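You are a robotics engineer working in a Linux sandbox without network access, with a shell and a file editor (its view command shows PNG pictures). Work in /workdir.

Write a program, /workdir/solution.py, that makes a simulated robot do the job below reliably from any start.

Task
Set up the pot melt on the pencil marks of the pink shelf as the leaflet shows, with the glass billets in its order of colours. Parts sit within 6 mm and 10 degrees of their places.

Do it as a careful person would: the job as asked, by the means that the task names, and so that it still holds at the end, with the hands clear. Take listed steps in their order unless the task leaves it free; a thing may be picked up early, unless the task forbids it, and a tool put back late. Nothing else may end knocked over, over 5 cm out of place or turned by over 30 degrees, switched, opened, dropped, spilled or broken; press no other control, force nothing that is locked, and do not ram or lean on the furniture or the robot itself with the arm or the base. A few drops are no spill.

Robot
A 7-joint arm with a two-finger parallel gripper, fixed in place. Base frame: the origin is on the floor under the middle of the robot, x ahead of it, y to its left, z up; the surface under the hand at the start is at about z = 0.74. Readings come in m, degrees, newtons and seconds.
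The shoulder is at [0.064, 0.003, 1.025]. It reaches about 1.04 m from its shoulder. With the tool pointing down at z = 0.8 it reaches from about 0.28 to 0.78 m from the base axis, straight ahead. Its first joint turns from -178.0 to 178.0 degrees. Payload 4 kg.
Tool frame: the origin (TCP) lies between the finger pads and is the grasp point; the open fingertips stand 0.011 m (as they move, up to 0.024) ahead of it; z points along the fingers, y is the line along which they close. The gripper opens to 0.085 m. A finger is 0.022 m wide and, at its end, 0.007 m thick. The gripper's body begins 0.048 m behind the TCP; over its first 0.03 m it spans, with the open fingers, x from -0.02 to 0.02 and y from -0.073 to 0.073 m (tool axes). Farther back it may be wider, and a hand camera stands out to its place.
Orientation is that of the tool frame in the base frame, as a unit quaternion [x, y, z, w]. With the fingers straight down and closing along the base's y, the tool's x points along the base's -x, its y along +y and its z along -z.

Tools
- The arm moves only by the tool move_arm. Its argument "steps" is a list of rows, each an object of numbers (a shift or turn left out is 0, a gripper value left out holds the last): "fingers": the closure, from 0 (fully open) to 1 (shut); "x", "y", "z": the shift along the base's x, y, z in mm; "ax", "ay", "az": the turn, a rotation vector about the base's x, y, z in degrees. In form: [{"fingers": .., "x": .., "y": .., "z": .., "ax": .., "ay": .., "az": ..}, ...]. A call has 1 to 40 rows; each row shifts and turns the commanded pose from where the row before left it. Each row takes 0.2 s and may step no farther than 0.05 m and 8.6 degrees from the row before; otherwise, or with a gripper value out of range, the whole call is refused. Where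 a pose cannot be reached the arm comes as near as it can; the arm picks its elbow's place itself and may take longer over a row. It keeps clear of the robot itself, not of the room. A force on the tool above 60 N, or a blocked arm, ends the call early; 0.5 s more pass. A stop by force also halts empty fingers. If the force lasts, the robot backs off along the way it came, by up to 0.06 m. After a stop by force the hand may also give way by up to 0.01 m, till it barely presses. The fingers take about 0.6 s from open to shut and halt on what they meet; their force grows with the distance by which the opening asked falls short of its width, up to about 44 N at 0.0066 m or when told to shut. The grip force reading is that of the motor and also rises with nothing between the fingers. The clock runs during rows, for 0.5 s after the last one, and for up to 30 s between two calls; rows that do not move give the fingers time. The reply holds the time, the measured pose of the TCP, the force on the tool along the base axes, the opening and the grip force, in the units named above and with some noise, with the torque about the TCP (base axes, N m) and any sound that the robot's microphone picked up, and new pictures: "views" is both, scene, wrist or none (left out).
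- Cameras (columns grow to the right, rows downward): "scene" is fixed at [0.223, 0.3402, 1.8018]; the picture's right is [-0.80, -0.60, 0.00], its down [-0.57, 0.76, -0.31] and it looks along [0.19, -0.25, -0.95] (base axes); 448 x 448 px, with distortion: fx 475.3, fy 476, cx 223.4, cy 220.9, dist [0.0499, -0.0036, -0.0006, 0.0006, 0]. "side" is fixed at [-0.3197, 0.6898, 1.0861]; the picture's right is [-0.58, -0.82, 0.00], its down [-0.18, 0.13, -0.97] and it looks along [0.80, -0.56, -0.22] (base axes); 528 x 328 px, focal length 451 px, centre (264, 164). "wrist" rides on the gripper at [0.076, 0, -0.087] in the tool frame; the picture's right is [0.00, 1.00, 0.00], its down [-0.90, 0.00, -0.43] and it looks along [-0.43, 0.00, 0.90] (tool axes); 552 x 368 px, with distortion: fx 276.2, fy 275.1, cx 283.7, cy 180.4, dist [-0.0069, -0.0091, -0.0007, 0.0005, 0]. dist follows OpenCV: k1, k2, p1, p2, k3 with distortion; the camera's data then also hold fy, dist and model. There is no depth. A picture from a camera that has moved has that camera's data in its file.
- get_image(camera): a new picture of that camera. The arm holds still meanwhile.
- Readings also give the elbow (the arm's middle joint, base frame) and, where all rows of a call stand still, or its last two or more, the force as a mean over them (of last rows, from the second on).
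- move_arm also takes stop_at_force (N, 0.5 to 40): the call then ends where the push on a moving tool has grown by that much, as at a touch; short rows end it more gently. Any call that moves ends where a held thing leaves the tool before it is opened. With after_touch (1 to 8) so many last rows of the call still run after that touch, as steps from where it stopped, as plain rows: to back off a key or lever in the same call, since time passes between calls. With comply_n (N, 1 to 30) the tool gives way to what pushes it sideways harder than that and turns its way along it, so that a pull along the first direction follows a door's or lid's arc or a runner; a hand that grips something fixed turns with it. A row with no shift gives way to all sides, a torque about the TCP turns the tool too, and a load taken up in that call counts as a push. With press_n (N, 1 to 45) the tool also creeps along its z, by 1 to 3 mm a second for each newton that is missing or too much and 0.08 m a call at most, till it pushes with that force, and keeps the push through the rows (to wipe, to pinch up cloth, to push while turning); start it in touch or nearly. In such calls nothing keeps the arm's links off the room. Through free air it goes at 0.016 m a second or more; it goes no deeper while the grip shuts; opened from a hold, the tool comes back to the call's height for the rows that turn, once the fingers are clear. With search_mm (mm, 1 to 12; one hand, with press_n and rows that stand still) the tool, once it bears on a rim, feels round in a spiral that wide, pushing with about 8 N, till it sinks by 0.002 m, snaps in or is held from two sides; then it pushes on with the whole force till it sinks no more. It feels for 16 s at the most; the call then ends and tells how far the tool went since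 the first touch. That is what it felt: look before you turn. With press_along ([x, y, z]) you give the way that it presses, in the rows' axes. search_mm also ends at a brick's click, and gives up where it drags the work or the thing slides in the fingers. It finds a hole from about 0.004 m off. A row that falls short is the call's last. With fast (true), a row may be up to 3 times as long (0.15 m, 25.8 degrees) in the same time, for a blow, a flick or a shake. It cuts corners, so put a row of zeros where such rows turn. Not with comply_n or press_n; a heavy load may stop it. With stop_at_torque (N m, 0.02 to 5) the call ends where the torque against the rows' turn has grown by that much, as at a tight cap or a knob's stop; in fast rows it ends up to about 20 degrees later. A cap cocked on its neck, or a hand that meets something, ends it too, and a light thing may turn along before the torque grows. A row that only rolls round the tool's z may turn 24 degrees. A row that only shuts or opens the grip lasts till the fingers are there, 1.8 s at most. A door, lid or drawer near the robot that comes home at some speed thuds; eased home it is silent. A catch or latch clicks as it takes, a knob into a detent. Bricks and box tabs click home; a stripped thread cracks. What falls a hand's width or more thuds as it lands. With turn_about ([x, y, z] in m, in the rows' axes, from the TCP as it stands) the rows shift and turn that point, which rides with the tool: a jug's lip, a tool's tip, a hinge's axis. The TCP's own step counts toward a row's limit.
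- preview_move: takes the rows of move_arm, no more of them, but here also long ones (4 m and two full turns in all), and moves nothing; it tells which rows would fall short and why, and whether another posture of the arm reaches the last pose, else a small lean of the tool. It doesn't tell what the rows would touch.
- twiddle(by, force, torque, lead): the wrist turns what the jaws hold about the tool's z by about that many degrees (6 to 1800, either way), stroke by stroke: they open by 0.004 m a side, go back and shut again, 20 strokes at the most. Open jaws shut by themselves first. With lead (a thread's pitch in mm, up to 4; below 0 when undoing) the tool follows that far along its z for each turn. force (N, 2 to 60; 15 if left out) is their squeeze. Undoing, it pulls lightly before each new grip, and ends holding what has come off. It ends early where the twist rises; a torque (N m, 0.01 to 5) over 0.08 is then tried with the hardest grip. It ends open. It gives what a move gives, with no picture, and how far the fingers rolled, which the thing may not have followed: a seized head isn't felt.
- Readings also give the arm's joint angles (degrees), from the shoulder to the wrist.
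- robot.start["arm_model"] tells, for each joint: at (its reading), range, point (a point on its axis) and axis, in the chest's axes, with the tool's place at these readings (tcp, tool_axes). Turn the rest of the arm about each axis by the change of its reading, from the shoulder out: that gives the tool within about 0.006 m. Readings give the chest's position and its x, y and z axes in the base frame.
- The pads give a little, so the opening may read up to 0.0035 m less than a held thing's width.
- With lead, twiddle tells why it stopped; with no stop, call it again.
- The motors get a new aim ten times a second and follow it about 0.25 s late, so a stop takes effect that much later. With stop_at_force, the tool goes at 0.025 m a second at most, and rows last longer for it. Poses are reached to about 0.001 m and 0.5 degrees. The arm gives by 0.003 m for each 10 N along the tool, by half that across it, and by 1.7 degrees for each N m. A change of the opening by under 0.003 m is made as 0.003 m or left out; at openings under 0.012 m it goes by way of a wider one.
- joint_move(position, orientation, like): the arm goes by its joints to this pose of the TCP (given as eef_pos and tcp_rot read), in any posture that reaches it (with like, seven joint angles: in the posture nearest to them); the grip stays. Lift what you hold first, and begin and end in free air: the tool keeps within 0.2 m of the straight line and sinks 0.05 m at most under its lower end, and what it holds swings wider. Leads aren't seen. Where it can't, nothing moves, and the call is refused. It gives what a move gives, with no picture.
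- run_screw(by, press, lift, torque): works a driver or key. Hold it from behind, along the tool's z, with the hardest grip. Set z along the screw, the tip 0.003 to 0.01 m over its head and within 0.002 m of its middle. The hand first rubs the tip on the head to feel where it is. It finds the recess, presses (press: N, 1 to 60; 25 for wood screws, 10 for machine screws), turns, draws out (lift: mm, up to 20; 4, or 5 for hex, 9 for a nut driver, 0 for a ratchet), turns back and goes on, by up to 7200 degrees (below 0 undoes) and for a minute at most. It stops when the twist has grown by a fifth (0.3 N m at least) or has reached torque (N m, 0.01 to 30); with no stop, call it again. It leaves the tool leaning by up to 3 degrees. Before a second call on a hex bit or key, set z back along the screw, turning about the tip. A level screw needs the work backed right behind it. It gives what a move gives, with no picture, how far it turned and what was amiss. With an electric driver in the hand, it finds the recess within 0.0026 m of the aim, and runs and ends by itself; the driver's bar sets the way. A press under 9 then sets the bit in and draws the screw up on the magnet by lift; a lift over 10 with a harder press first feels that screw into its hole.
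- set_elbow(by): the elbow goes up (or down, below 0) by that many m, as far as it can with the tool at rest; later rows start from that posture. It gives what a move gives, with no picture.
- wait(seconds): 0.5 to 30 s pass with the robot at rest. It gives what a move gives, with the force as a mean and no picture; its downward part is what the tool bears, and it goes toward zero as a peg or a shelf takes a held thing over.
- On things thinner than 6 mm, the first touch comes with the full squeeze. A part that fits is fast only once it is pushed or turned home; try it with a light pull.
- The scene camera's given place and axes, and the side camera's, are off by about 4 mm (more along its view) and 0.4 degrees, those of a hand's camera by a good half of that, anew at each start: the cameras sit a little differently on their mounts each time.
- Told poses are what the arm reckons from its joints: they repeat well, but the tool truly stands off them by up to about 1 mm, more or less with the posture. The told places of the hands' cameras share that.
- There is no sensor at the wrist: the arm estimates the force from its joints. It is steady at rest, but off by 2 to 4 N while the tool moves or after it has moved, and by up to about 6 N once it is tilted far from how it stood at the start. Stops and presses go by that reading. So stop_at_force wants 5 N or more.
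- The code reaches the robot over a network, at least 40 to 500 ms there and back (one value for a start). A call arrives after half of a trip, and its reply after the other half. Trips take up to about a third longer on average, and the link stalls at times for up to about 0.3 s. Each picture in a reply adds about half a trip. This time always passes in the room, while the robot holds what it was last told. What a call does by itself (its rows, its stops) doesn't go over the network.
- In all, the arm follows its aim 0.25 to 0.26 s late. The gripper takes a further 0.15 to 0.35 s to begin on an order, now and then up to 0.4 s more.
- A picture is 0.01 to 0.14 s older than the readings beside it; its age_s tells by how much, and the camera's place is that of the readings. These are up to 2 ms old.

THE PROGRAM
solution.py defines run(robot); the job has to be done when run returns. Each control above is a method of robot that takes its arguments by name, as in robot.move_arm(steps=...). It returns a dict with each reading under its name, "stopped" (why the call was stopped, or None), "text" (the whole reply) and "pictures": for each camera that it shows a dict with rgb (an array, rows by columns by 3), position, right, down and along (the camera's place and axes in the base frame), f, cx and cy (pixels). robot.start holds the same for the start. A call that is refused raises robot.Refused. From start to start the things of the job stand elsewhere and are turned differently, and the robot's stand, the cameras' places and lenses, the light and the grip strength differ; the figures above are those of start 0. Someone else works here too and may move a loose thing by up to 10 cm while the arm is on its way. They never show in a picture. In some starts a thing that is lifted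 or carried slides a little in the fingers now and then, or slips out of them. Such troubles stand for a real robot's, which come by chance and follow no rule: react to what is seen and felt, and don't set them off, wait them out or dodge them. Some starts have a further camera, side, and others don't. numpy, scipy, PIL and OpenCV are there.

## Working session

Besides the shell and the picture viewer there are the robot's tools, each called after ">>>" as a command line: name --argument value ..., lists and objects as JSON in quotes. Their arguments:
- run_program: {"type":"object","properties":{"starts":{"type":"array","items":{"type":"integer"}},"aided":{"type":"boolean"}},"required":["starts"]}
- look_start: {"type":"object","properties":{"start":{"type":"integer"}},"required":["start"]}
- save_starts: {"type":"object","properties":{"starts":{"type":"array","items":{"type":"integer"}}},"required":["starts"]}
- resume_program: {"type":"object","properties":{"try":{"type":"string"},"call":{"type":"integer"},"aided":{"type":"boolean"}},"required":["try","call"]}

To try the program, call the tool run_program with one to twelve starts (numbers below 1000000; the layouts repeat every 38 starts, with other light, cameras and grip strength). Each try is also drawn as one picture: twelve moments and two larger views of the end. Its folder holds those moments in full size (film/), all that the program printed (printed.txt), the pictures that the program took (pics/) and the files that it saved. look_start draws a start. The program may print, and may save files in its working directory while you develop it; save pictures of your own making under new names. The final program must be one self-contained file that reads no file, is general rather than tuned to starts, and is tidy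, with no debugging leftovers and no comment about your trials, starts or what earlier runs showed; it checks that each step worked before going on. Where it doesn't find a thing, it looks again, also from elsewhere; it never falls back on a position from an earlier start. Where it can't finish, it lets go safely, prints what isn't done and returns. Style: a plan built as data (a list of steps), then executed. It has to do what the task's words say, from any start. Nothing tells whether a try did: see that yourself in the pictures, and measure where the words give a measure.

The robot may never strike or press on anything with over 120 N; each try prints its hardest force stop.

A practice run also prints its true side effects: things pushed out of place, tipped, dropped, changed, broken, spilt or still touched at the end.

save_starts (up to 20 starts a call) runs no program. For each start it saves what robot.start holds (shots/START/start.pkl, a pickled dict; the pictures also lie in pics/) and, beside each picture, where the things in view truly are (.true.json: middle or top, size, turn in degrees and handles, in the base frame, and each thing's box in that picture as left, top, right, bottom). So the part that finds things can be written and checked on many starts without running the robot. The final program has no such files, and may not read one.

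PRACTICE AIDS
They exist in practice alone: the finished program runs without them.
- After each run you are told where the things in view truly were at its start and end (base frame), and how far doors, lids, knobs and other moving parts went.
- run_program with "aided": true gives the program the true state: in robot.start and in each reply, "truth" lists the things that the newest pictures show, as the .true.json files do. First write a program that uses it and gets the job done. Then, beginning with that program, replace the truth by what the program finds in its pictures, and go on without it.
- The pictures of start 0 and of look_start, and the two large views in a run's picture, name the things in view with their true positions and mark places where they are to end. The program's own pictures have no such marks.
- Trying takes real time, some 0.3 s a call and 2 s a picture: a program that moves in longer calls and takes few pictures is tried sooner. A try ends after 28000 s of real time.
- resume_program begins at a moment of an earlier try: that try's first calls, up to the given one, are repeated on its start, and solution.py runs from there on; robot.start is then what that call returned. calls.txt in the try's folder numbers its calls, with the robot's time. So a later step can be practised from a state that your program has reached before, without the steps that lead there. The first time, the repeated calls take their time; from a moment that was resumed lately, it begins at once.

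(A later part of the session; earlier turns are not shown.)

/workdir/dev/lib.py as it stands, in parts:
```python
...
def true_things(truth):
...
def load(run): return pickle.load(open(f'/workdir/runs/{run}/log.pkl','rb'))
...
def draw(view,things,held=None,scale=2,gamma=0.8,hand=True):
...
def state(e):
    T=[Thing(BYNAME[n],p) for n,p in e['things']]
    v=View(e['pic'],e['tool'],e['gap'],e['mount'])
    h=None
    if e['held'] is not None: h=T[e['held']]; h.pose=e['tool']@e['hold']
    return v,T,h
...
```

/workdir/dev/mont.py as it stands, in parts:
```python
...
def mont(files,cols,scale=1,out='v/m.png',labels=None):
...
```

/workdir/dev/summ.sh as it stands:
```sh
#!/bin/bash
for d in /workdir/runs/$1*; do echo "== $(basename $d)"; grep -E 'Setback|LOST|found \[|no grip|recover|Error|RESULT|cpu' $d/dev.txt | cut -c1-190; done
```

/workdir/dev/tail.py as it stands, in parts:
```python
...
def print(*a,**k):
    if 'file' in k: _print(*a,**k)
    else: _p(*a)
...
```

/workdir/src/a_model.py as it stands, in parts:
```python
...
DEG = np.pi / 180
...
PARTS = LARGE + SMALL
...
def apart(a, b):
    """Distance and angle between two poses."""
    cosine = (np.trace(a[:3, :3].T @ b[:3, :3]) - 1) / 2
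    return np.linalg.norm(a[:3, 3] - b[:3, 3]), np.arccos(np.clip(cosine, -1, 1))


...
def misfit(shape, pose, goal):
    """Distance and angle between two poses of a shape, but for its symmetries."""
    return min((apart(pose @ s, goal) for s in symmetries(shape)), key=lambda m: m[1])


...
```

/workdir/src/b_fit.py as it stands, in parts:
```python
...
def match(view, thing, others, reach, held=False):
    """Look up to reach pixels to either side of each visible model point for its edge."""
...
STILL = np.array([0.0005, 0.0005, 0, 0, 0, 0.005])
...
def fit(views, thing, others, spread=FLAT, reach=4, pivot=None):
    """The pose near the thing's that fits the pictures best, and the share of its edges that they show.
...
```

>>> run_program --starts '[209,210,211,212,213,214,215,216,217,218,219,220]' --aided true

```text
start 209: the program ran to its end; ended at 533 s after 302 calls; force stops 0; side effects: none; picture: runs/030_start209/film.png
truly, at the start (base frame, m): marked melt shelf middle [0.377, 0.403, 0.747], turned -46.0 degrees; steel melt ring middle [0.123, 0.51, 0.752], turned -51.0 degrees; fibre liner middle [0.459, 0.2, 0.759], turned -39.0 degrees; square shelf prop middle [0.347, 0.62, 0.765], turned -156.0 degrees; square shelf prop middle [-0.025, 0.59, 0.765], turned 68.0 degrees; square shelf prop middle [0.608, 0.033, 0.765], turned -163.0 degrees; square shelf prop middle [0.792, 0.299, 0.765], turned 34.0 degrees; bridge bar middle [0.217, 0.619, 0.746], turned 58.0 degrees; bridge bar middle [0.245, 0.705, 0.746], turned 45.0 degrees; four-well crucible middle [0.599, 0.282, 0.755], turned -20.0 degrees; teal glass billet middle [0.574, 0.437, 0.764], turned -126.0 degrees; white glass billet middle [0.486, 0.504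, 0.764], turned -108.0 degrees; red glass billet middle [0.52, 0.116, 0.764], turned 54.0 degrees; yellow glass billet middle [0.685, 0.359, 0.764], turned 81.0 degrees
truly, at the end (base frame, m): marked melt shelf middle [0.377, 0.403, 0.747], turned -46.0 degrees; steel melt ring middle [0.378, 0.403, 0.766], turned 64.0 degrees; fibre liner middle [0.378, 0.404, 0.773], turned -124.0 degrees; square shelf prop middle [0.28, 0.392, 0.779], turned 134.0 degrees; square shelf prop middle [0.392, 0.501, 0.779], turned -46.0 degrees; square shelf prop middle [0.365, 0.307, 0.779], turned -45.0 degrees; square shelf prop middle [0.476, 0.415, 0.779], turned 44.0 degrees; bridge bar middle [0.336, 0.447, 0.81], turned -46.0 degrees; bridge bar middle [0.42, 0.361, 0.81], turned -46.0 degrees; four-well crucible middle [0.379, 0.404, 0.831], turned -46.0 degrees; teal glass billet middle [0.349, 0.433, 0.847], turned 44.0 degrees; white glass billet middle [0.369, 0.414, 0.847], turned -136.0 degrees; red glass billet middle [0.39, 0.393, 0.847], turned 44.0 degrees; yellow glass billet middle [0.408, 0.374, 0.847], turned -136.0 degrees; pot melt leaflet middle [0.575, 0.682, 0.873], turned -34.0 degrees
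RESULT undone []

start 210: the program ran to its end; ended at 485 s after 303 calls; force stops 0; side effects: none; picture: runs/030_start210/film.png
truly, at the start (base frame, m): marked melt shelf middle [0.524, 0.147, 0.747], turned -78.0 degrees; steel melt ring middle [0.409, 0.393, 0.752], turned 4.0 degrees; fibre liner middle [0.42, -0.074, 0.759], turned 97.0 degrees; square shelf prop middle [0.421, 0.504, 0.765], turned 78.0 degrees; square shelf prop middle [0.653, 0.537, 0.765], turned 159.0 degrees; square shelf prop middle [0.645, -0.223, 0.765], turned 81.0 degrees; square shelf prop middle [0.381, -0.309, 0.765], turned 8.0 degrees; bridge bar middle [0.578, 0.415, 0.746], turned -1.0 degrees; bridge bar middle [0.634, 0.406, 0.746], turned 5.0 degrees; four-well crucible middle [0.629, -0.052, 0.755], turned 11.0 degrees; teal glass billet middle [0.508, -0.23, 0.764], turned -112.0 degrees; white glass billet middle [0.353, -0.247, 0.764], turned -71.0 degrees; red glass billet middle [0.779, -0.131, 0.764], turned 57.0 degrees; yellow glass billet middle [0.396, -0.193, 0.764], turned 174.0 degrees
truly, at the end (base frame, m): marked melt shelf middle [0.524, 0.147, 0.747], turned -78.0 degrees; steel melt ring middle [0.523, 0.147, 0.766], turned -75.0 degrees; fibre liner middle [0.523, 0.147, 0.773], turned -171.0 degrees; square shelf prop middle [0.437, 0.191, 0.779], turned 101.0 degrees; square shelf prop middle [0.588, 0.222, 0.779], turned -168.0 degrees; square shelf prop middle [0.461, 0.072, 0.779], turned 101.0 degrees; square shelf prop middle [0.613, 0.105, 0.779], turned 102.0 degrees; bridge bar middle [0.512, 0.206, 0.81], turned -78.0 degrees; bridge bar middle [0.535, 0.088, 0.81], turned -78.0 degrees; four-well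 crucible middle [0.523, 0.147, 0.831], turned 102.0 degrees; teal glass billet middle [0.514, 0.189, 0.847], turned 12.0 degrees; white glass billet middle [0.52, 0.161, 0.847], turned -78.0 degrees; red glass billet middle [0.526, 0.134, 0.847], turned -169.0 degrees; yellow glass billet middle [0.533, 0.107, 0.847], turned -79.0 degrees; pot melt leaflet middle [0.825, 0.165, 0.873], turned -90.0 degrees
RESULT undone []

start 211: the program ran to its end; ended at 486 s after 299 calls; force stops 0; side effects: none; picture: runs/030_start211/film.png
truly, at the start (base frame, m): marked melt shelf middle [0.388, 0.414, 0.747], turned -42.0 degrees; steel melt ring middle [0.182, 0.527, 0.752], turned -114.0 degrees; fibre liner middle [0.527, 0.151, 0.759], turned -37.0 degrees; square shelf prop middle [0.052, 0.65, 0.765], turned -29.0 degrees; square shelf prop middle [-0.011, 0.632, 0.765], turned -64.0 degrees; square shelf prop middle [0.728, 0.087, 0.765], turned -63.0 degrees; square shelf prop middle [0.618, 0.013, 0.765], turned 44.0 degrees; bridge bar middle [0.219, 0.808, 0.746], turned -44.0 degrees; bridge bar middle [0.351, 0.793, 0.746], turned 168.0 degrees; four-well crucible middle [0.742, 0.197, 0.755], turned -76.0 degrees; teal glass billet middle [0.443, 0.082, 0.764], turned -145.0 degrees; white glass billet middle [0.33, 0.566, 0.764], turned 46.0 degrees; red glass billet middle [0.54, 0.354, 0.764], turned -34.0 degrees; yellow glass billet middle [0.596, 0.353, 0.764], turned -150.0 degrees; pot melt leaflet middle [0.608, 0.593, 0.873], turned -44.0 degrees
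truly, at the end (base frame, m): marked melt shelf middle [0.388, 0.414, 0.747], turned -42.0 degrees; steel melt ring middle [0.388, 0.414, 0.766], turned -138.0 degrees; fibre liner middle [0.389, 0.414, 0.773], turned 161.0 degrees; square shelf prop middle [0.291, 0.397, 0.779], turned -132.0 degrees; square shelf prop middle [0.397, 0.514, 0.779], turned -132.0 degrees; square shelf prop middle [0.485, 0.432, 0.779], turned 48.0 degrees; square shelf prop middle [0.38, 0.317, 0.779], turned 137.0 degrees; bridge bar middle [0.433, 0.374, 0.81], turned 138.0 degrees; bridge bar middle [0.345, 0.454, 0.81], turned 138.0 degrees; four-well crucible middle [0.389, 0.414, 0.831], turned -43.0 degrees; teal glass billet middle [0.357, 0.443, 0.847], turned -133.0 degrees; white glass billet middle [0.379, 0.422, 0.847], turned 47.0 degrees; red glass billet middle [0.399, 0.406, 0.847], turned -42.0 degrees; yellow glass billet middle [0.419, 0.385, 0.847], turned 137.0 degrees; pot melt leaflet middle [0.608, 0.593, 0.873], turned -44.0 degrees
RESULT undone []

start 212: the program ran to its end; ended at 556 s after 305 calls; force stops 0; side effects: none; picture: runs/030_start212/film.png
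truly, at the start (base frame, m): marked melt shelf middle [0.456, -0.008, 0.747], turned -85.0 degrees; steel melt ring middle [0.351, 0.261, 0.752], turned -132.0 degrees; fibre liner middle [0.347, -0.234, 0.759], turned -114.0 degrees; square shelf prop middle [0.637, 0.205, 0.765], turned 95.0 degrees; square shelf prop middle [0.597, 0.266, 0.765], turned -176.0 degrees; square shelf prop middle [0.628, -0.427, 0.765], turned -37.0 degrees; square shelf prop middle [0.535, -0.294, 0.765], turned -24.0 degrees; bridge bar middle [0.508, 0.225, 0.746], turned 178.0 degrees; bridge bar middle [0.612, 0.424, 0.746], turned 99.0 degrees; four-well crucible middle [0.662, -0.287, 0.755], turned 115.0 degrees; teal glass billet middle [0.469, -0.272, 0.764], turned 103.0 degrees; white glass billet middle [0.606, 0.156, 0.764], turned 83.0 degrees; red glass billet middle [0.338, -0.348, 0.764], turned 25.0 degrees; yellow glass billet middle [0.491, -0.368, 0.764], turned -158.0 degrees; pot melt leaflet middle [0.781, 0.068, 0.873], turned -93.0 degrees
truly, at the end (base frame, m): marked melt shelf middle [0.456, -0.008, 0.747], turned -85.0 degrees; steel melt ring middle [0.456, -0.009, 0.766], turned 143.0 degrees; fibre liner middle [0.456, -0.008, 0.773], turned -28.0 degrees; square shelf prop middle [0.373, 0.044, 0.779], turned 5.0 degrees; square shelf prop middle [0.529, 0.058, 0.779], turned 96.0 degrees; square shelf prop middle [0.541, -0.061, 0.779], turned 6.0 degrees; square shelf prop middle [0.384, -0.076, 0.779], turned 6.0 degrees; bridge bar middle [0.45, 0.051, 0.81], turned 95.0 degrees; bridge bar middle [0.461, -0.069, 0.81], turned 95.0 degrees; four-well crucible middle [0.456, -0.009, 0.831], turned 95.0 degrees; teal glass billet middle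 [0.453, 0.031, 0.847], turned 95.0 degrees; white glass billet middle [0.455, 0.004, 0.847], turned 95.0 degrees; red glass billet middle [0.458, -0.025, 0.847], turned 5.0 degrees; yellow glass billet middle [0.461, -0.05, 0.847], turned -84.0 degrees; pot melt leaflet middle [0.781, 0.068, 0.873], turned -93.0 degrees
RESULT undone []

start 213: the program ran to its end; ended at 917 s after 501 calls; force stops 0; side effects: none; picture: runs/030_start213/film.png
truly, at the start (base frame, m): marked melt shelf middle [0.443, -0.007, 0.747], turned -88.0 degrees; steel melt ring middle [0.483, 0.233, 0.752], turned -72.0 degrees; fibre liner middle [0.35, -0.217, 0.759], turned -89.0 degrees; square shelf prop middle [0.566, 0.383, 0.765], turned 87.0 degrees; square shelf prop middle [0.491, 0.375, 0.765], turned 120.0 degrees; square shelf prop middle [0.61, -0.275, 0.765], turned -118.0 degrees; square shelf prop middle [0.541, -0.239, 0.765], turned 103.0 degrees; bridge bar middle [0.635, -0.043, 0.746], turned -179.0 degrees; bridge bar middle [0.314, 0.241, 0.746], turned -13.0 degrees; four-well crucible middle [0.758, -0.304, 0.755], turned 57.0 degrees; teal glass billet middle [0.605, -0.198, 0.764], turned 87.0 degrees; white glass billet middle [0.484, -0.275, 0.764], turned -42.0 degrees; red glass billet middle [0.503, -0.353, 0.764], turned -22.0 degrees; yellow glass billet middle [0.402, -0.313, 0.764], turned -29.0 degrees
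truly, at the end (base frame, m): marked melt shelf middle [0.443, -0.007, 0.747], turned -88.0 degrees; steel melt ring middle [0.443, -0.007, 0.766], turned 2.0 degrees; fibre liner middle [0.442, -0.006, 0.773], turned -4.0 degrees; square shelf prop middle [0.524, -0.063, 0.779], turned 2.0 degrees; square shelf prop middle [0.519, 0.057, 0.779], turned 92.0 degrees; square shelf prop middle [0.369, -0.07, 0.779], turned -87.0 degrees; square shelf prop middle [0.364, 0.05, 0.779], turned -178.0 degrees; bridge bar middle [0.441, 0.054, 0.81], turned 93.0 degrees; bridge bar middle [0.447, -0.067, 0.81], turned -88.0 degrees; four-well crucible middle [0.443, -0.007, 0.831], turned 92.0 degrees; teal glass billet middle [0.44, 0.035, 0.847], turned 2.0 degrees; white glass billet middle [0.443, 0.007, 0.847], turned -87.0 degrees; red glass billet middle [0.443, -0.023, 0.847], turned -87.0 degrees; yellow glass billet middle [0.444, -0.049, 0.847], turned 2.0 degrees; pot melt leaflet middle [0.796, 0.01, 0.873], turned -95.0 degrees
RESULT undone []

start 214: the program ran to its end; ended at 497 s after 282 calls; force stops 0; side effects: none; picture: runs/030_start214/film.png
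truly, at the start (base frame, m): marked melt shelf middle [0.478, 0.366, 0.747], turned 43.0 degrees; steel melt ring middle [0.172, 0.52, 0.752], turned 127.0 degrees; fibre liner middle [0.522, 0.106, 0.759], turned 125.0 degrees; square shelf prop middle [0.244, 0.765, 0.765], turned 11.0 degrees; square shelf prop middle [0.253, 0.372, 0.765], turned -146.0 degrees; square shelf prop middle [0.63, 0.299, 0.765], turned -4.0 degrees; square shelf prop middle [0.766, 0.099, 0.765], turned 131.0 degrees; bridge bar middle [0.312, 0.542, 0.746], turned 50.0 degrees; bridge bar middle [0.379, 0.605, 0.746], turned 53.0 degrees; four-well crucible middle [0.652, 0.209, 0.755], turned 46.0 degrees; teal glass billet middle [0.736, 0.318, 0.764], turned 25.0 degrees; white glass billet middle [0.736, 0.196, 0.764], turned 127.0 degrees; red glass billet middle [0.614, 0.049, 0.764], turned -78.0 degrees; yellow glass billet middle [0.647, 0.122, 0.764], turned -131.0 degrees; pot melt leaflet middle [0.632, 0.631, 0.873], turned -33.0 degrees
truly, at the end (base frame, m): marked melt shelf middle [0.478, 0.366, 0.747], turned 43.0 degrees; steel melt ring middle [0.479, 0.366, 0.766], turned 170.0 degrees; fibre liner middle [0.479, 0.367, 0.773], turned 117.0 degrees; square shelf prop middle [0.469, 0.466, 0.779], turned 42.0 degrees; square shelf prop middle [0.382, 0.383, 0.779], turned 43.0 degrees; square shelf prop middle [0.488, 0.269, 0.779], turned -137.0 degrees; square shelf prop middle [0.576, 0.352, 0.779], turned 133.0 degrees; bridge bar middle [0.435, 0.327, 0.81], turned -137.0 degrees; bridge bar middle [0.522, 0.408, 0.81], turned -138.0 degrees; four-well crucible middle [0.478, 0.367, 0.831], turned 43.0 degrees; teal glass billet middle [0.448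, 0.339, 0.847], turned 43.0 degrees; white glass billet middle [0.467, 0.358, 0.847], turned 133.0 degrees; red glass billet middle [0.489, 0.378, 0.847], turned -137.0 degrees; yellow glass billet middle [0.509, 0.397, 0.847], turned 42.0 degrees; pot melt leaflet middle [0.632, 0.631, 0.873], turned -33.0 degrees
RESULT undone []

start 215: the program ran to its end; ended at 536 s after 304 calls; force stops 0; side effects: none; picture: runs/030_start215/film.png
truly, at the start (base frame, m): marked melt shelf middle [0.37, -0.074, 0.747], turned -93.0 degrees; steel melt ring middle [0.356, 0.206, 0.752], turned -32.0 degrees; fibre liner middle [0.309, -0.279, 0.759], turned -90.0 degrees; square shelf prop middle [0.416, 0.337, 0.765], turned 44.0 degrees; square shelf prop middle [0.612, 0.257, 0.765], turned 67.0 degrees; square shelf prop middle [0.398, -0.443, 0.765], turned 99.0 degrees; square shelf prop middle [0.523, -0.261, 0.765], turned -35.0 degrees; bridge bar middle [0.558, 0.142, 0.746], turned -55.0 degrees; bridge bar middle [0.609, 0.356, 0.746], turned -95.0 degrees; four-well crucible middle [0.507, -0.528, 0.755], turned -176.0 degrees; teal glass billet middle [0.383, -0.398, 0.764], turned -96.0 degrees; white glass billet middle [0.487, -0.363, 0.764], turned -125.0 degrees; red glass billet middle [0.596, -0.368, 0.764], turned -3.0 degrees; yellow glass billet middle [0.606, 0.041, 0.764], turned -43.0 degrees; pot melt leaflet middle [0.776, -0.057, 0.873], turned -84.0 degrees
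truly, at the end (base frame, m): marked melt shelf middle [0.37, -0.074, 0.747], turned -93.0 degrees; steel melt ring middle [0.37, -0.072, 0.766], turned -94.0 degrees; fibre liner middle [0.369, -0.073, 0.773], turned -72.0 degrees; square shelf prop middle [0.446, -0.138, 0.779], turned -93.0 degrees; square shelf prop middle [0.451, -0.018, 0.779], turned 87.0 degrees; square shelf prop middle [0.291, -0.13, 0.779], turned 177.0 degrees; square shelf prop middle [0.295, -0.011, 0.779], turned -3.0 degrees; bridge bar middle [0.373, -0.015, 0.81], turned -93.0 degrees; bridge bar middle [0.367, -0.135, 0.81], turned -93.0 degrees; four-well crucible middle [0.371, -0.075, 0.831], turned 88.0 degrees; teal glass billet middle [0.372, -0.035, 0.847], turned 178.0 degrees; white glass billet middle [0.372, -0.061, 0.847], turned 178.0 degrees; red glass billet middle [0.371, -0.09, 0.847], turned -2.0 degrees; yellow glass billet middle [0.37, -0.117, 0.847], turned -2.0 degrees; pot melt leaflet middle [0.776, -0.057, 0.873], turned -84.0 degrees
RESULT undone []

start 216: the program ran to its end; ended at 638 s after 389 calls; force stops 0; side effects: none; picture: runs/030_start216/film.png
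truly, at the start (base frame, m): marked melt shelf middle [0.476, 0.004, 0.747], turned -87.0 degrees; steel melt ring middle [0.352, 0.226, 0.752], turned -5.0 degrees; fibre liner middle [0.408, -0.42, 0.759], turned -174.0 degrees; square shelf prop middle [0.294, 0.016, 0.765], turned 112.0 degrees; square shelf prop middle [0.463, 0.216, 0.765], turned 64.0 degrees; square shelf prop middle [0.451, -0.191, 0.765], turned 50.0 degrees; square shelf prop middle [0.668, -0.378, 0.765], turned -116.0 degrees; bridge bar middle [0.43, 0.442, 0.746], turned -52.0 degrees; bridge bar middle [0.561, 0.262, 0.746], turned 15.0 degrees; four-well crucible middle [0.629, -0.217, 0.755], turned -84.0 degrees; teal glass billet middle [0.311, -0.119, 0.764], turned 33.0 degrees; white glass billet middle [0.267, -0.075, 0.764], turned 31.0 degrees; red glass billet middle [0.555, -0.347, 0.764], turned -12.0 degrees; yellow glass billet middle [0.504, -0.363, 0.764], turned -78.0 degrees
truly, at the end (base frame, m): marked melt shelf middle [0.476, 0.004, 0.747], turned -87.0 degrees; steel melt ring middle [0.476, 0.003, 0.766], turned 66.0 degrees; fibre liner middle [0.477, 0.004, 0.773], turned -151.0 degrees; square shelf prop middle [0.396, 0.06, 0.779], turned -176.0 degrees; square shelf prop middle [0.551, 0.069, 0.779], turned 93.0 degrees; square shelf prop middle [0.404, -0.061, 0.779], turned 94.0 degrees; square shelf prop middle [0.559, -0.052, 0.779], turned -87.0 degrees; bridge bar middle [0.48, -0.056, 0.81], turned -87.0 degrees; bridge bar middle [0.473, 0.064, 0.81], turned -86.0 degrees; four-well crucible middle [0.478, 0.003, 0.831], turned -86.0 degrees; teal glass billet middle [0.476, 0.044, 0.847], turned 4.0 degrees; white glass billet middle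 [0.477, 0.018, 0.847], turned 3.0 degrees; red glass billet middle [0.479, -0.01, 0.847], turned -86.0 degrees; yellow glass billet middle [0.481, -0.038, 0.847], turned 4.0 degrees; pot melt leaflet middle [0.757, 0.088, 0.873], turned -89.0 degrees
RESULT undone []

start 217: the program ran to its end; ended at 694 s after 337 calls; force stops 0; side effects: none; picture: runs/030_start217/film.png
truly, at the start (base frame, m): marked melt shelf middle [0.416, 0.309, 0.747], turned 44.0 degrees; steel melt ring middle [0.115, 0.411, 0.752], turned -119.0 degrees; fibre liner middle [0.484, 0.094, 0.759], turned -39.0 degrees; square shelf prop middle [0.156, 0.592, 0.765], turned -5.0 degrees; square shelf prop middle [0.087, 0.609, 0.765], turned -99.0 degrees; square shelf prop middle [0.604, 0.247, 0.765], turned -87.0 degrees; square shelf prop middle [0.329, 0.138, 0.765], turned 28.0 degrees; bridge bar middle [0.27, 0.526, 0.746], turned 52.0 degrees; bridge bar middle [0.36, 0.711, 0.746], turned 167.0 degrees; four-well crucible middle [0.752, 0.22, 0.755], turned -165.0 degrees; teal glass billet middle [0.58, 0.046, 0.764], turned 87.0 degrees; white glass billet middle [0.289, 0.214, 0.764], turned -102.0 degrees; red glass billet middle [0.66, 0.037, 0.764], turned 84.0 degrees; yellow glass billet middle [0.559, -0.062, 0.764], turned 84.0 degrees; pot melt leaflet middle [0.595, 0.523, 0.873], turned -44.0 degrees
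truly, at the end (base frame, m): marked melt shelf middle [0.416, 0.309, 0.747], turned 44.0 degrees; steel melt ring middle [0.418, 0.308, 0.766], turned -73.0 degrees; fibre liner middle [0.417, 0.309, 0.773], turned 75.0 degrees; square shelf prop middle [0.318, 0.323, 0.779], turned 134.0 degrees; square shelf prop middle [0.406, 0.406, 0.779], turned 134.0 degrees; square shelf prop middle [0.515, 0.295, 0.779], turned 135.0 degrees; square shelf prop middle [0.429, 0.212, 0.779], turned 45.0 degrees; bridge bar middle [0.375, 0.266, 0.81], turned -136.0 degrees; bridge bar middle [0.46, 0.351, 0.81], turned 44.0 degrees; four-well crucible middle [0.417, 0.311, 0.831], turned -136.0 degrees; teal glass billet middle [0.387, 0.282, 0.847], turned 133.0 degrees; white glass billet middle [0.406, 0.3, 0.847], turned -46.0 degrees; red glass billet middle [0.428, 0.321, 0.847], turned 134.0 degrees; yellow glass billet middle [0.447, 0.34, 0.847], turned -136.0 degrees; pot melt leaflet middle [0.595, 0.523, 0.873], turned -44.0 degrees
RESULT undone []

start 218: the program ran to its end; ended at 677 s after 390 calls; force stops 0; side effects: none; picture: runs/030_start218/film.png
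truly, at the start (base frame, m): marked melt shelf middle [0.299, 0.379, 0.747], turned -136.0 degrees; steel melt ring middle [0.092, 0.51, 0.752], turned 100.0 degrees; fibre liner middle [0.499, 0.238, 0.759], turned 140.0 degrees; square shelf prop middle [0.012, 0.693, 0.765], turned -70.0 degrees; square shelf prop middle [-0.071, 0.553, 0.765], turned 102.0 degrees; square shelf prop middle [0.633, 0.255, 0.765], turned -26.0 degrees; square shelf prop middle [0.537, -0.034, 0.765], turned 75.0 degrees; bridge bar middle [0.161, 0.629, 0.746], turned -134.0 degrees; bridge bar middle [0.246, 0.665, 0.746], turned 52.0 degrees; four-well crucible middle [0.541, 0.052, 0.755], turned -46.0 degrees; teal glass billet middle [0.517, 0.378, 0.764], turned 24.0 degrees; white glass billet middle [0.602, 0.359, 0.764], turned -96.0 degrees; red glass billet middle [0.418, 0.042, 0.764], turned 152.0 degrees; yellow glass billet middle [0.644, 0.07, 0.764], turned -70.0 degrees; pot melt leaflet middle [0.532, 0.641, 0.873], turned -48.0 degrees
truly, at the end (base frame, m): marked melt shelf middle [0.299, 0.379, 0.747], turned -136.0 degrees; steel melt ring middle [0.299, 0.378, 0.766], turned -17.0 degrees; fibre liner middle [0.298, 0.379, 0.773], turned 103.0 degrees; square shelf prop middle [0.288, 0.477, 0.779], turned -47.0 degrees; square shelf prop middle [0.201, 0.393, 0.779], turned 44.0 degrees; square shelf prop middle [0.397, 0.362, 0.779], turned -46.0 degrees; square shelf prop middle [0.31, 0.283, 0.779], turned 44.0 degrees; bridge bar middle [0.255, 0.338, 0.81], turned -136.0 degrees; bridge bar middle [0.343, 0.421, 0.81], turned 44.0 degrees; four-well crucible middle [0.299, 0.379, 0.831], turned 44.0 degrees; teal glass billet middle [0.329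, 0.407, 0.847], turned -46.0 degrees; white glass billet middle [0.309, 0.389, 0.847], turned -136.0 degrees; red glass billet middle [0.29, 0.371, 0.847], turned -136.0 degrees; yellow glass billet middle [0.269, 0.35, 0.847], turned 134.0 degrees; pot melt leaflet middle [0.532, 0.641, 0.873], turned -48.0 degrees
RESULT undone []

start 219: the program ran to its end; ended at 511 s after 299 calls; force stops 0; side effects: none; picture: runs/030_start219/film.png
truly, at the start (base frame, m): marked melt shelf middle [0.484, 0.4, 0.747], turned -47.0 degrees; steel melt ring middle [0.178, 0.52, 0.752], turned -38.0 degrees; fibre liner middle [0.628, 0.163, 0.759], turned -44.0 degrees; square shelf prop middle [0.31, 0.478, 0.765], turned -108.0 degrees; square shelf prop middle [0.407, 0.546, 0.765], turned 79.0 degrees; square shelf prop middle [0.405, 0.235, 0.765], turned 129.0 degrees; square shelf prop middle [0.712, 0.075, 0.765], turned 147.0 degrees; bridge bar middle [0.284, 0.62, 0.746], turned 22.0 degrees; bridge bar middle [0.348, 0.668, 0.746], turned 51.0 degrees; four-well crucible middle [0.793, 0.304, 0.755], turned -134.0 degrees; teal glass billet middle [0.763, 0.084, 0.764], turned -19.0 degrees; white glass billet middle [0.676, 0.249, 0.764], turned 11.0 degrees; red glass billet middle [0.669, 0.336, 0.764], turned -156.0 degrees; yellow glass billet middle [0.804, 0.159, 0.764], turned -178.0 degrees
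truly, at the end (base frame, m): marked melt shelf middle [0.484, 0.4, 0.747], turned -47.0 degrees; steel melt ring middle [0.483, 0.4, 0.766], turned -85.0 degrees; fibre liner middle [0.484, 0.401, 0.773], turned 128.0 degrees; square shelf prop middle [0.387, 0.393, 0.779], turned -47.0 degrees; square shelf prop middle [0.502, 0.498, 0.779], turned 132.0 degrees; square shelf prop middle [0.468, 0.304, 0.779], turned 42.0 degrees; square shelf prop middle [0.583, 0.41, 0.779], turned -138.0 degrees; bridge bar middle [0.444, 0.444, 0.81], turned -48.0 degrees; bridge bar middle [0.525, 0.357, 0.81], turned -47.0 degrees; four-well crucible middle [0.484, 0.401, 0.831], turned -47.0 degrees; teal glass billet middle [0.455, 0.431, 0.847], turned -48.0 degrees; white glass billet middle [0.474, 0.411, 0.847], turned 43.0 degrees; red glass billet middle [0.494, 0.39, 0.847], turned -138.0 degrees; yellow glass billet middle [0.512, 0.37, 0.847], turned -137.0 degrees; pot melt leaflet middle [0.674, 0.643, 0.873], turned -42.0 degrees
RESULT undone []

start 220: the program ran to its end; ended at 497 s after 293 calls; force stops 0; side effects: none; picture: runs/030_start220/film.png
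truly, at the start (base frame, m): marked melt shelf middle [0.454, 0.105, 0.747], turned -94.0 degrees; steel melt ring middle [0.413, 0.332, 0.752], turned -100.0 degrees; fibre liner middle [0.359, -0.112, 0.759], turned 9.0 degrees; square shelf prop middle [0.559, 0.472, 0.765], turned -120.0 degrees; square shelf prop middle [0.473, 0.455, 0.765], turned 27.0 degrees; square shelf prop middle [0.531, -0.15, 0.765], turned -15.0 degrees; square shelf prop middle [0.481, -0.108, 0.765], turned -166.0 degrees; bridge bar middle [0.612, 0.275, 0.746], turned 0.0 degrees; bridge bar middle [0.355, 0.518, 0.746], turned 3.0 degrees; four-well crucible middle [0.664, -0.25, 0.755], turned -125.0 degrees; teal glass billet middle [0.413, -0.312, 0.764], turned 152.0 degrees; white glass billet middle [0.43, -0.228, 0.764], turned -81.0 degrees; red glass billet middle [0.59, -0.071, 0.764], turned -122.0 degrees; yellow glass billet middle [0.283, 0.057, 0.764], turned 0.0 degrees
truly, at the end (base frame, m): marked melt shelf middle [0.454, 0.106, 0.747], turned -94.0 degrees; steel melt ring middle [0.453, 0.106, 0.766], turned -172.0 degrees; fibre liner middle [0.454, 0.105, 0.773], turned 115.0 degrees; square shelf prop middle [0.528, 0.04, 0.779], turned -94.0 degrees; square shelf prop middle [0.537, 0.159, 0.779], turned -94.0 degrees; square shelf prop middle [0.372, 0.05, 0.779], turned -94.0 degrees; square shelf prop middle [0.381, 0.17, 0.779], turned -94.0 degrees; bridge bar middle [0.457, 0.165, 0.81], turned -94.0 degrees; bridge bar middle [0.45, 0.046, 0.81], turned -94.0 degrees; four-well crucible middle [0.454, 0.106, 0.831], turned -94.0 degrees; teal glass billet middle [0.457, 0.148, 0.847], turned -94.0 degrees; white glass billet middle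 [0.455, 0.119, 0.847], turned -4.0 degrees; red glass billet middle [0.453, 0.093, 0.847], turned -4.0 degrees; yellow glass billet middle [0.452, 0.064, 0.847], turned -4.0 degrees; pot melt leaflet middle [0.778, 0.133, 0.873], turned -87.0 degrees
RESULT undone []
```

```bash
cd /workdir; dev/summ.sh 030; cd dev; python judge.py 030
```

```text
== 030_start209
[125]   LOST fibre liner [458.9, 199.6, 759.0] pic 15 track err [47.9, 49.6, 0.0] tilt 0
[125] Setback: the fibre liner or a thing next to it is not where it was
[150]   found [('fibre liner', 'err [-0.6, -0.1, 0.0] tilt 0')] missing [] pic 19
[532] RESULT undone []
[532] cpu 42 pics 70
== 030_start210
[485] RESULT undone []
[485] cpu 39 pics 64
== 030_start211
[486] RESULT undone []
[486] cpu 35 pics 64
== 030_start212
[556] RESULT undone []
[556] cpu 43 pics 64
== 030_start213
[143] Setback: the move was stopped: stopped in row 5: the held thing left the tool; the commanded pose is now the measured one
[143]    recover: gap 0.0 tool [308.8, -259.7, 856.7] origin [351.0, -217.5, 759.0]
[143]   LOST fibre liner [350.5, -217.7, 823.8] pic 16 recover err [0.5, -0.7, 64.8] tilt 0
[173]   found [('fibre liner', 'err [0.3, -0.6, 0.0] tilt 0')] missing [] pic 20
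[299] Setback: the move was stopped: stopped in row 5: the held thing left the tool; the commanded pose is now the measured one
[299]    recover: gap 0.0 tool [491.5, 374.5, 849.6] origin [491.0, 374.7, 765.0]
[299]   LOST prop [491.4, 374.7, 829.7] pic 34 recover err [0.4, -0.3, 64.7] tilt 0
[331]   found [('prop', 'err [0.2, 0.0, 0.5] tilt 90')] missing [] pic 38
[680] Setback: the yellow billet would not go into its place
[680]    recover: gap 0.018 tool [443.6, -44.6, 912.4] origin [402.2, -313.3, 764.0]
[696]   LOST yellow billet [401.6, -314.0, 763.2] pic 73 recover err [-0.4, -2.0, -36.8] tilt 2
[728]   found [('yellow billet', 'err [-0.2, -0.3, 0.0] tilt 0')] missing [] pic 77
[916] RESULT undone []
[916] cpu 56 pics 100
== 030_start214
[497] RESULT undone []
[497] cpu 40 pics 64
== 030_start215
[535] RESULT undone []
[535] cpu 41 pics 64
== 030_start216
[637] RESULT undone []
[637] cpu 48 pics 83
== 030_start217
[273] Setback: the move was stopped: stopped in row 4: the held thing left the tool; the commanded pose is now the measured one
[273]    recover: gap 0.0 tool [156.6, 591.6, 846.4] origin [156.4, 592.4, 765.0]
[273]   LOST prop [156.0, 591.7, 826.4] pic 27 recover err [0.0, -0.3, 61.4] tilt 0
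[308]   found [('prop', 'err [0.3, -0.4, 0.5] tilt 90')] missing [] pic 31
[693] RESULT undone []
[693] cpu 48 pics 71
== 030_start218
[256]   LOST red billet [419.3, 40.6, 764.0] pic 31 track err [1.3, -1.4, 0.0] tilt 0
[256]   found [('red billet', 'err [-1.7, -0.1, 0.0] tilt 0')] missing [] pic 31
[543]   LOST prop [395.3, 365.2, 779.0] pic 66 track err [-1.7, 3.2, 0.0] tilt 0
[677] RESULT undone []
[677] cpu 47 pics 93
== 030_start219
[510] RESULT undone []
[510] cpu 44 pics 64
== 030_start220
[497] RESULT undone []
[497] cpu 46 pics 65
art209 n=15 worst 3.3 mm (red glass billet) 1 deg (square shelf prop)
art210 n=15 worst 2.3 mm (square shelf prop) 1 deg (yellow glass billet)
art211 n=15 worst 2.3 mm (square shelf prop) 1 deg (yellow glass billet)
art212 n=15 worst 3.2 mm (red glass billet) 1 deg (yellow glass billet)
art213 n=15 worst 2.1 mm (red glass billet) 1 deg (white glass billet)
art214 n=15 worst 2.6 mm (red glass billet) 1 deg (yellow glass billet)
art215 n=15 worst 2.9 mm (teal glass billet) 1 deg (yellow glass billet)
art216 n=15 worst 2.9 mm (teal glass billet) 1 deg (yellow glass billet)
art217 n=15 worst 3.0 mm (red glass billet) 1 deg (teal glass billet)
art218 n=15 worst 2.7 mm (square shelf prop) 1 deg (square shelf prop)
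art219 n=15 worst 2.5 mm (square shelf prop) 1 deg (teal glass billet)
art220 n=15 worst 1.7 mm (square shelf prop) 0 deg (yellow glass billet)
```

```bash
cd /workdir; for s in 213 216 218; do echo == $s; sed -n '/pick crucible/,$p' runs/030_start$s/dev.txt | cut -c1-150; done
```

```text
== 213
[469] pick crucible cost 3.3 gap 0.056 lean [6.0, 9.0, -99.0] pic 55
[485]    gripped 0.038 err [3.0, 4.0, 0.0] tilt 0
[490]    inhand [0.1, 0.1, 2.4] [-0.4, 1.1, -0.0] err [0.3, 6.1, -0.9] tilt 1 pic 57
[502]    down [-0.8, 0.1, -1.4] [0.3, -0.7, -2.9] stop
[505]    result [-0.6, 1.7, 0.0] 0.2 err [-0.1, 7.0, 0.0] tilt 0
[505] pick yellow billet cost 0.0 gap 0.036 lean [0.0, 0.0, 13.0] pic 59
[523]    gripped 0.018 err [0.2, -0.3, 0.0] tilt 0
[525]    inhand [0.1, 0.3, -1.0] [-0.4, 0.6, 0.1] err [0.6, -0.1, 2.1] tilt 0 pic 61
[540]    inhand [0.1, -0.1, -0.5] [0.2, 0.3, -0.1] err [0.2, -0.6, 2.9] tilt 0 pic 62
[553]    inhand [0.0, -0.1, -0.5] [0.2, 0.2, -0.1] err [1.0, -0.8, 3.3] tilt 1 pic 63
[562]    inhand [0.2, 0.1, 4.2] [-0.1, 0.2, 0.0] err [1.2, -0.6, -0.7] tilt 1 pic 64
[574]    inhand [0.0, 0.0, -0.1] [-0.1, 0.2, 0.0] err [0.7, -0.4, -0.4] tilt 1 pic 65
[589]    inhand [0.0, -0.0, -0.2] [0.1, 0.3, -0.0] err [1.1, -0.2, -0.5] tilt 2 pic 66
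[603]    inhand [0.1, -0.0, 0.1] [0.2, 0.3, 0.0] err [1.1, -0.3, -0.6] tilt 2 pic 67
[617]    inhand [-0.0, 0.2, 0.1] [-0.3, -0.1, 0.1] err [1.4, -0.3, -0.6] tilt 2 pic 68
[631]    inhand [0.0, -0.3, -0.1] [0.5, 0.2, -0.1] err [1.4, -0.3, -0.3] tilt 2 pic 69
[643]    inhand [-0.1, 0.3, 0.3] [-0.5, -0.1, 0.1] err [1.0, -0.5, -1.1] tilt 2 pic 70
[654]    inhand [-0.1, -0.1, -0.0] [0.1, -0.1, -0.0] err [0.6, -0.4, -1.3] tilt 2 pic 71
[668]    inhand [0.0, -0.1, -0.3] [0.2, 0.1, -0.0] err [0.7, -0.5, -0.6] tilt 2 pic 72
[680] Setback: the yellow billet would not go into its place
[680]    recover: gap 0.018 tool [443.6, -44.6, 912.4] origin [402.2, -313.3, 764.0]
[685]    inhand [-0.1, -0.2, 0.5] [0.3, -0.1, -0.1] err [0.4, -1.4, -1.5] tilt 2 pic 73
[696]    down [-0.6, -0.6, -0.8] [0.7, -0.7, 0.5] stop
[696]   LOST yellow billet [401.6, -314.0, 763.2] pic 73 recover err [-0.4, -2.0, -36.8] tilt 2
[704] inspect pic 74
[728]   found [('yellow billet', 'err [-0.2, -0.3, 0.0] tilt 0')] missing [] pic 77
[728] pick crucible cost 0.0 gap 0.056 lean [0.0, 0.0, -85.0] pic 78
[747]    gripped 0.038 err [0.3, 0.3, 0.0] tilt 0
[748]    inhand [0.2, -0.0, -0.1] [0.1, -0.0, 0.1] err [0.8, -0.4, 0.4] tilt 0 pic 80
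[761]    down [-0.5, -0.7, 0.2] [-0.1, 1.0, -1.8] stop
[764]    result [-0.6, -0.8, 0.0] 0.2 err [-0.1, -0.6, 0.0] tilt 0
[764] pick yellow billet cost 0.0 gap 0.036 lean [0.0, 0.0, 11.0] pic 82
[780]    gripped 0.018 err [0.1, -0.4, 0.0] tilt 0
[783]    inhand [-0.2, 0.5, 0.4] [-0.7, -0.4, 0.1] err [-0.3, -0.6, 0.1] tilt 0 pic 84
[797]    down [0.6, 0.2, -0.5] [-0.1, -0.6, 1.2] stop
[800]    result [-0.0, 0.6, 0.0] 2.9 err [0.2, 0.1, 0.1] tilt 0
[800] pick red billet cost 0.0 gap 0.036 lean [0.0, 0.0, 15.0] pic 86
[814]    gripped 0.018 err [-0.8, -0.3, 0.0] tilt 0
[819]    inhand [-0.0, -0.3, 1.8] [0.7, -0.5, -0.1] err [-0.0, 1.3, -1.8] tilt 0 pic 88
[833]    down [0.0, -0.1, 0.6] [0.2, -0.2, 0.7] stop
[837]    result [-1.0, -1.5, 0.0] 0.5 err [-0.3, 0.4, 0.0] tilt 0
[837] pick white billet cost 0.0 gap 0.036 lean [0.0, 0.0, -12.0] pic 90
[853]    gripped 0.018 err [0.3, -0.4, 0.0] tilt 0
[858]    inhand [0.2, -0.0, 0.6] [-0.0, 0.5, 0.0] err [0.4, 0.3, 2.2] tilt 1 pic 92
[868]    down [0.5, 0.8, 2.1] [-0.1, 0.4, 2.1] stop
[871]    result [0.4, 1.3, 0.0] 0.5 err [-0.1, 0.7, -0.0] tilt 0
[871] pick teal billet cost 0.0 gap 0.036 lean [0.0, 0.0, 17.0] pic 94
[886]    gripped 0.018 err [0.9, 0.0, 0.0] tilt 0
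[891]    inhand [-0.1, -0.1, 0.5] [0.2, -0.2, 0.0] err [0.1, 0.1, -1.0] tilt 0 pic 96
[905]    down [-0.5, 0.4, -0.3] [-0.4, -1.7, 1.7] stop
[908]    result [-1.1, -0.2, 0.0] 0.3 err [0.4, -0.6, -0.1] tilt 0
[908] inspect pic 98
[916] RESULT undone []
[916] cpu 56 pics 100
== 216
[339] pick crucible cost 0.0 gap 0.056 lean [0.0, 0.0, -63.0] pic 43
[350]    gripped 0.0381 err [0.2, 0.2, 0.0] tilt 0
[353]    inhand [-0.4, 0.0, 0.9] [0.1, 0.0, 0.0] err [-0.7, -0.0, -0.4] tilt 0 pic 45
[364]    down [0.6, -0.4, -0.5] [0.4, 0.4, -2.3] stop
[367]    result [1.1, -0.8, 0.0] 0.3 err [-0.3, -0.5, 0.0] tilt 0
[367] pick yellow billet cost 0.0 gap 0.036 lean [0.0, 0.0, -40.0] pic 47
[381]    gripped 0.0184 err [-1.2, 1.7, 0.0] tilt 0
[384]    inhand [0.0, 0.0, 3.8] [0.1, -0.1, -0.0] err [-1.8, -0.1, -4.2] tilt 0 pic 49
[394]    down [-0.5, 0.0, -3.8] [-0.5, 0.1, 0.8] stop
[396]    result [1.5, 0.4, 0.0] 2.2 err [0.7, 0.5, 0.1] tilt 0
[396] pick red billet cost 0.0 gap 0.036 lean [0.0, 0.0, 24.0] pic 51
[408]    gripped 0.0184 err [-1.0, 0.1, 0.0] tilt 0
[413]    inhand [-0.7, -0.0, 4.1] [0.0, -0.7, 0.0] err [-0.2, 1.1, -3.2] tilt 0 pic 53
[424]    down [-0.1, 0.2, -2.7] [0.3, 0.5, 0.7] stop
[427]    result [-0.2, -1.5, 0.0] 3.6 err [-0.4, -0.6, 0.0] tilt 0
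[427] pick white billet cost 1.7 gap 0.036 lean [-15.0, 13.0, -41.0] pic 55
[441]    gripped 0.0184 err [0.0, -1.7, 0.0] tilt 0
[444]    inhand [-0.2, 0.1, -0.5] [-0.1, -0.3, 0.1] err [-0.1, -2.3, -0.2] tilt 1 pic 57
[458]    down [0.0, -0.1, 0.3] [1.7, -0.6, 0.4] stop
[460]    result [0.4, 0.4, 0.0] 1.3 err [0.3, -1.9, -0.0] tilt 0
[460] pick teal billet cost 0.8 gap 0.036 lean [-9.0, 5.0, -32.0] pic 59
[474]    gripped 0.0179 err [-0.8, 1.5, 0.0] tilt 0
[478]    inhand [-0.3, 0.1, -0.2] [-0.1, -0.4, 0.0] err [-0.7, 2.0, 0.1] tilt 0 pic 61
[491]    down [-0.2, 0.2, -0.0] [0.6, 0.9, 1.5] stop
[494]    result [0.4, -2.6, 0.0] 0.7 err [0.3, -1.3, -0.1] tilt 0
[494] inspect pic 63
[501] pick teal billet cost 1.2 gap 0.036 lean [1.0, 15.0, -92.0] pic 65
[518]    gripped 0.0179 err [-0.2, -1.8, -0.1] tilt 0
[522]    inhand [-0.1, -0.2, 0.3] [0.2, -0.3, -0.1] err [0.8, 0.8, -0.3] tilt 0 pic 67
[532]    down [0.1, -0.5, 0.2] [0.9, 1.0, 0.0] stop
[535]    result [0.0, -1.1, 0.0] 1.2 err [1.2, -0.1, 0.0] tilt 0
[535] pick red billet cost 0.0 gap 0.036 lean [0.0, 0.0, 92.0] pic 69
[549]    gripped 0.0179 err [-0.6, 1.6, 0.0] tilt 0
[557]    inhand [0.0, 0.1, 0.6] [-0.1, 0.1, 0.0] err [0.1, -0.8, -0.3] tilt 1 pic 71
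[568]    down [-0.6, 0.4, -0.5] [0.0, 1.0, 0.4] stop
[571]    result [-0.7, 1.7, 0.0] 2.3 err [-0.1, 0.3, 0.0] tilt 0
[571] pick red billet cost 0.0 gap 0.036 lean [0.0, 0.0, -16.0] pic 73
[583]    gripped 0.0179 err [-0.8, 0.9, 0.0] tilt 0
[591]    inhand [-0.1, 0.3, 3.1] [-0.5, -0.3, 0.1] err [0.1, -1.2, -2.9] tilt 1 pic 75
[599]    down [0.3, -0.1, -3.2] [-0.1, 0.3, 1.3] stop
[602]    result [0.3, 2.2, 0.0] 2.9 err [0.1, 0.4, 0.0] tilt 0
[602] pick teal billet cost 1.2 gap 0.036 lean [-15.0, -3.0, 12.0] pic 77
[614]    gripped 0.0179 err [-0.9, -0.7, 0.0] tilt 0
[619]    inhand [-0.5, -0.2, -0.6] [0.2, -0.6, -0.1] err [-0.6, 0.7, 0.6] tilt 1 pic 79
[628]    down [0.5, 0.5, 0.7] [-0.2, 0.8, 1.0] stop
[631]    result [0.8, -1.8, 0.0] 0.5 err [-0.1, -1.3, -0.1] tilt 0
[631] inspect pic 81
[637] RESULT undone []
[637] cpu 48 pics 83
== 218
[338] pick crucible cost 0.0 gap 0.056 lean [0.0, 0.0, -52.0] pic 42
[357]    gripped 0.0381 err [0.2, 0.1, 0.0] tilt 0
[360]    inhand [0.2, 0.1, 0.5] [-0.0, 0.1, 0.1] err [-0.6, 0.5, -0.3] tilt 0 pic 44
[370]    down [0.1, -0.1, -0.4] [-1.2, 0.0, -0.6] stop
[374]    result [-0.4, 0.1, 0.0] 0.2 err [-0.5, 0.1, 0.0] tilt 0
[374] pick yellow billet cost 0.0 gap 0.036 lean [0.0, 0.0, -76.0] pic 46
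[389]    gripped 0.0184 err [-0.4, 1.2, 0.0] tilt 0
[395]    inhand [0.2, -0.3, -1.2] [0.6, 0.9, -0.1] err [0.4, -0.5, 2.1] tilt 0 pic 48
[408]    down [0.2, -0.6, 1.7] [-2.1, -0.9, -1.2] stop
[411]    result [-0.2, 0.7, 0.0] 1.3 err [0.0, 0.7, -0.1] tilt 0
[411] pick red billet cost 0.0 gap 0.036 lean [0.0, 0.0, -18.0] pic 50
[430]    gripped 0.0181 err [-1.1, 1.3, 0.0] tilt 0
[433]    inhand [-0.4, 0.1, 2.8] [-0.1, -0.5, 0.0] err [-1.7, -1.1, -2.9] tilt 1 pic 52
[444]    down [0.0, -0.3, -2.9] [0.3, -0.3, 1.4] stop
[447]    result [0.9, 2.0, 0.0] 0.3 err [-0.5, 0.3, -0.0] tilt 0
[447] pick white billet cost 0.0 gap 0.036 lean [0.0, 0.0, 53.0] pic 54
[462]    gripped 0.0181 err [0.7, 0.8, 0.0] tilt 0
[466]    inhand [-0.2, 0.2, -0.8] [-0.4, -0.4, 0.1] err [0.3, 0.3, 0.4] tilt 1 pic 56
[478]    down [0.4, 0.9, 0.7] [0.7, -1.8, 1.6] stop
[481]    result [-0.4, 0.8, 0.0] 2.4 err [-0.3, 0.9, 0.0] tilt 0
[481] pick teal billet cost 0.0 gap 0.036 lean [0.0, 0.0, 73.0] pic 58
[496]    gripped 0.0181 err [0.3, 0.2, 0.0] tilt 0
[500]    inhand [-0.3, 0.2, -0.9] [-0.3, -0.4, 0.0] err [0.4, 0.6, 1.5] tilt 0 pic 60
[513]    down [0.0, 0.6, 0.9] [-0.8, -1.5, 0.6] stop
[516]    result [-0.7, 0.6, 0.0] 0.2 err [0.5, 0.8, 0.1] tilt 0
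[516] inspect pic 62
[524] pick teal billet cost 0.0 gap 0.036 lean [0.0, 0.0, -13.0] pic 64
[539]    gripped 0.0181 err [0.8, 0.6, 0.1] tilt 0
[543]    inhand [-0.0, -0.3, 0.4] [0.5, -0.0, -0.1] err [0.8, 0.5, -0.4] tilt 1 pic 66
[543]   LOST prop [395.3, 365.2, 779.0] pic 66 track err [-1.7, 3.2, 0.0] tilt 0
[552]    down [0.4, -0.0, 0.0] [0.0, -2.4, 0.4] stop
[555]    result [-0.2, 0.2, 0.0] 1.5 err [-0.2, -0.0, 0.0] tilt 0
[632] pick teal billet cost 0.0 gap 0.036 lean [-0.0, 0.0, 73.0] pic 87
[652]    gripped 0.0181 err [0.4, -1.1, 0.0] tilt 0
[656]    inhand [-0.3, 0.1, 0.4] [-0.2, -0.5, 0.0] err [-0.0, -0.1, 0.1] tilt 1 pic 89
[666]    down [-0.5, 0.0, -0.5] [-1.9, -0.1, 0.6] stop
[669]    result [-0.8, -0.6, 0.0] 1.7 err [-0.7, -0.1, 0.1] tilt 0
[669] inspect pic 91
[677] RESULT undone []
[677] cpu 47 pics 93
```

```bash
cd /workdir/dev; cat > t_.py <<'EOF'
from lib import *
ims=[]
for run,i in (('030_start216',63),('030_start218',62)):
    L=load(run); views=[state(e)[0] for e in L[i:i+2]]; T=state(L[i+1])[1]; T2=state(L[i+2])[1]
    TR=true_things(L[i]['truth']+L[i+1]['truth'])
    ims+=[draw(v,T,scale=4,hand=False)[80:900,700:1600] for v in views]
    for t,t2 in zip(T,T2):
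        if t.shape in PARTS and apart(t.pose,t2.pose)[0]>1e-5:
            o=[x for x in T if x is not t]; tr=min([x for x in TR if x.shape is t.shape],key=lambda x:apart(x.pose,t.pose)[0])
            print(run,t.shape.name,'before',(t.pose-tr.pose)[:2,3]*1000,np.round(misfit(t.shape,t.pose,tr.pose)[1]/DEG),fit(views,t,o,STILL,2)[1],'after',(t2.pose-tr.pose)[:2,3]*1000,np.round(misfit(t.shape,t2.pose,tr.pose)[1]/DEG),fit(views,t2,o,STILL,2)[1],'true',fit(views,tr,o,STILL,2)[1],[ (round(match(v,t,o,2).share,2),len(match(v,t,o,2).points)) for v in views])
mont(ims,2,1,'/workdir/v/a.png')
EOF
python t_.py
```

```text
030_start216 prop before [-0.5   0.42] 0.0 0.6475309062782316 after [ 1.96 -0.66] 8.0 0.8812232642779184 true 0.6865791936928688 [(np.float64(0.7), 67), (np.float64(0.6), 58)]
030_start218 prop before [0.45 1.02] 1.0 0.5663378610926715 after [-1.31  0.59] 9.0 0.8346807979960891 true 0.6362748928276198 [(np.float64(0.64), 61), (np.float64(0.61), 59)]
```

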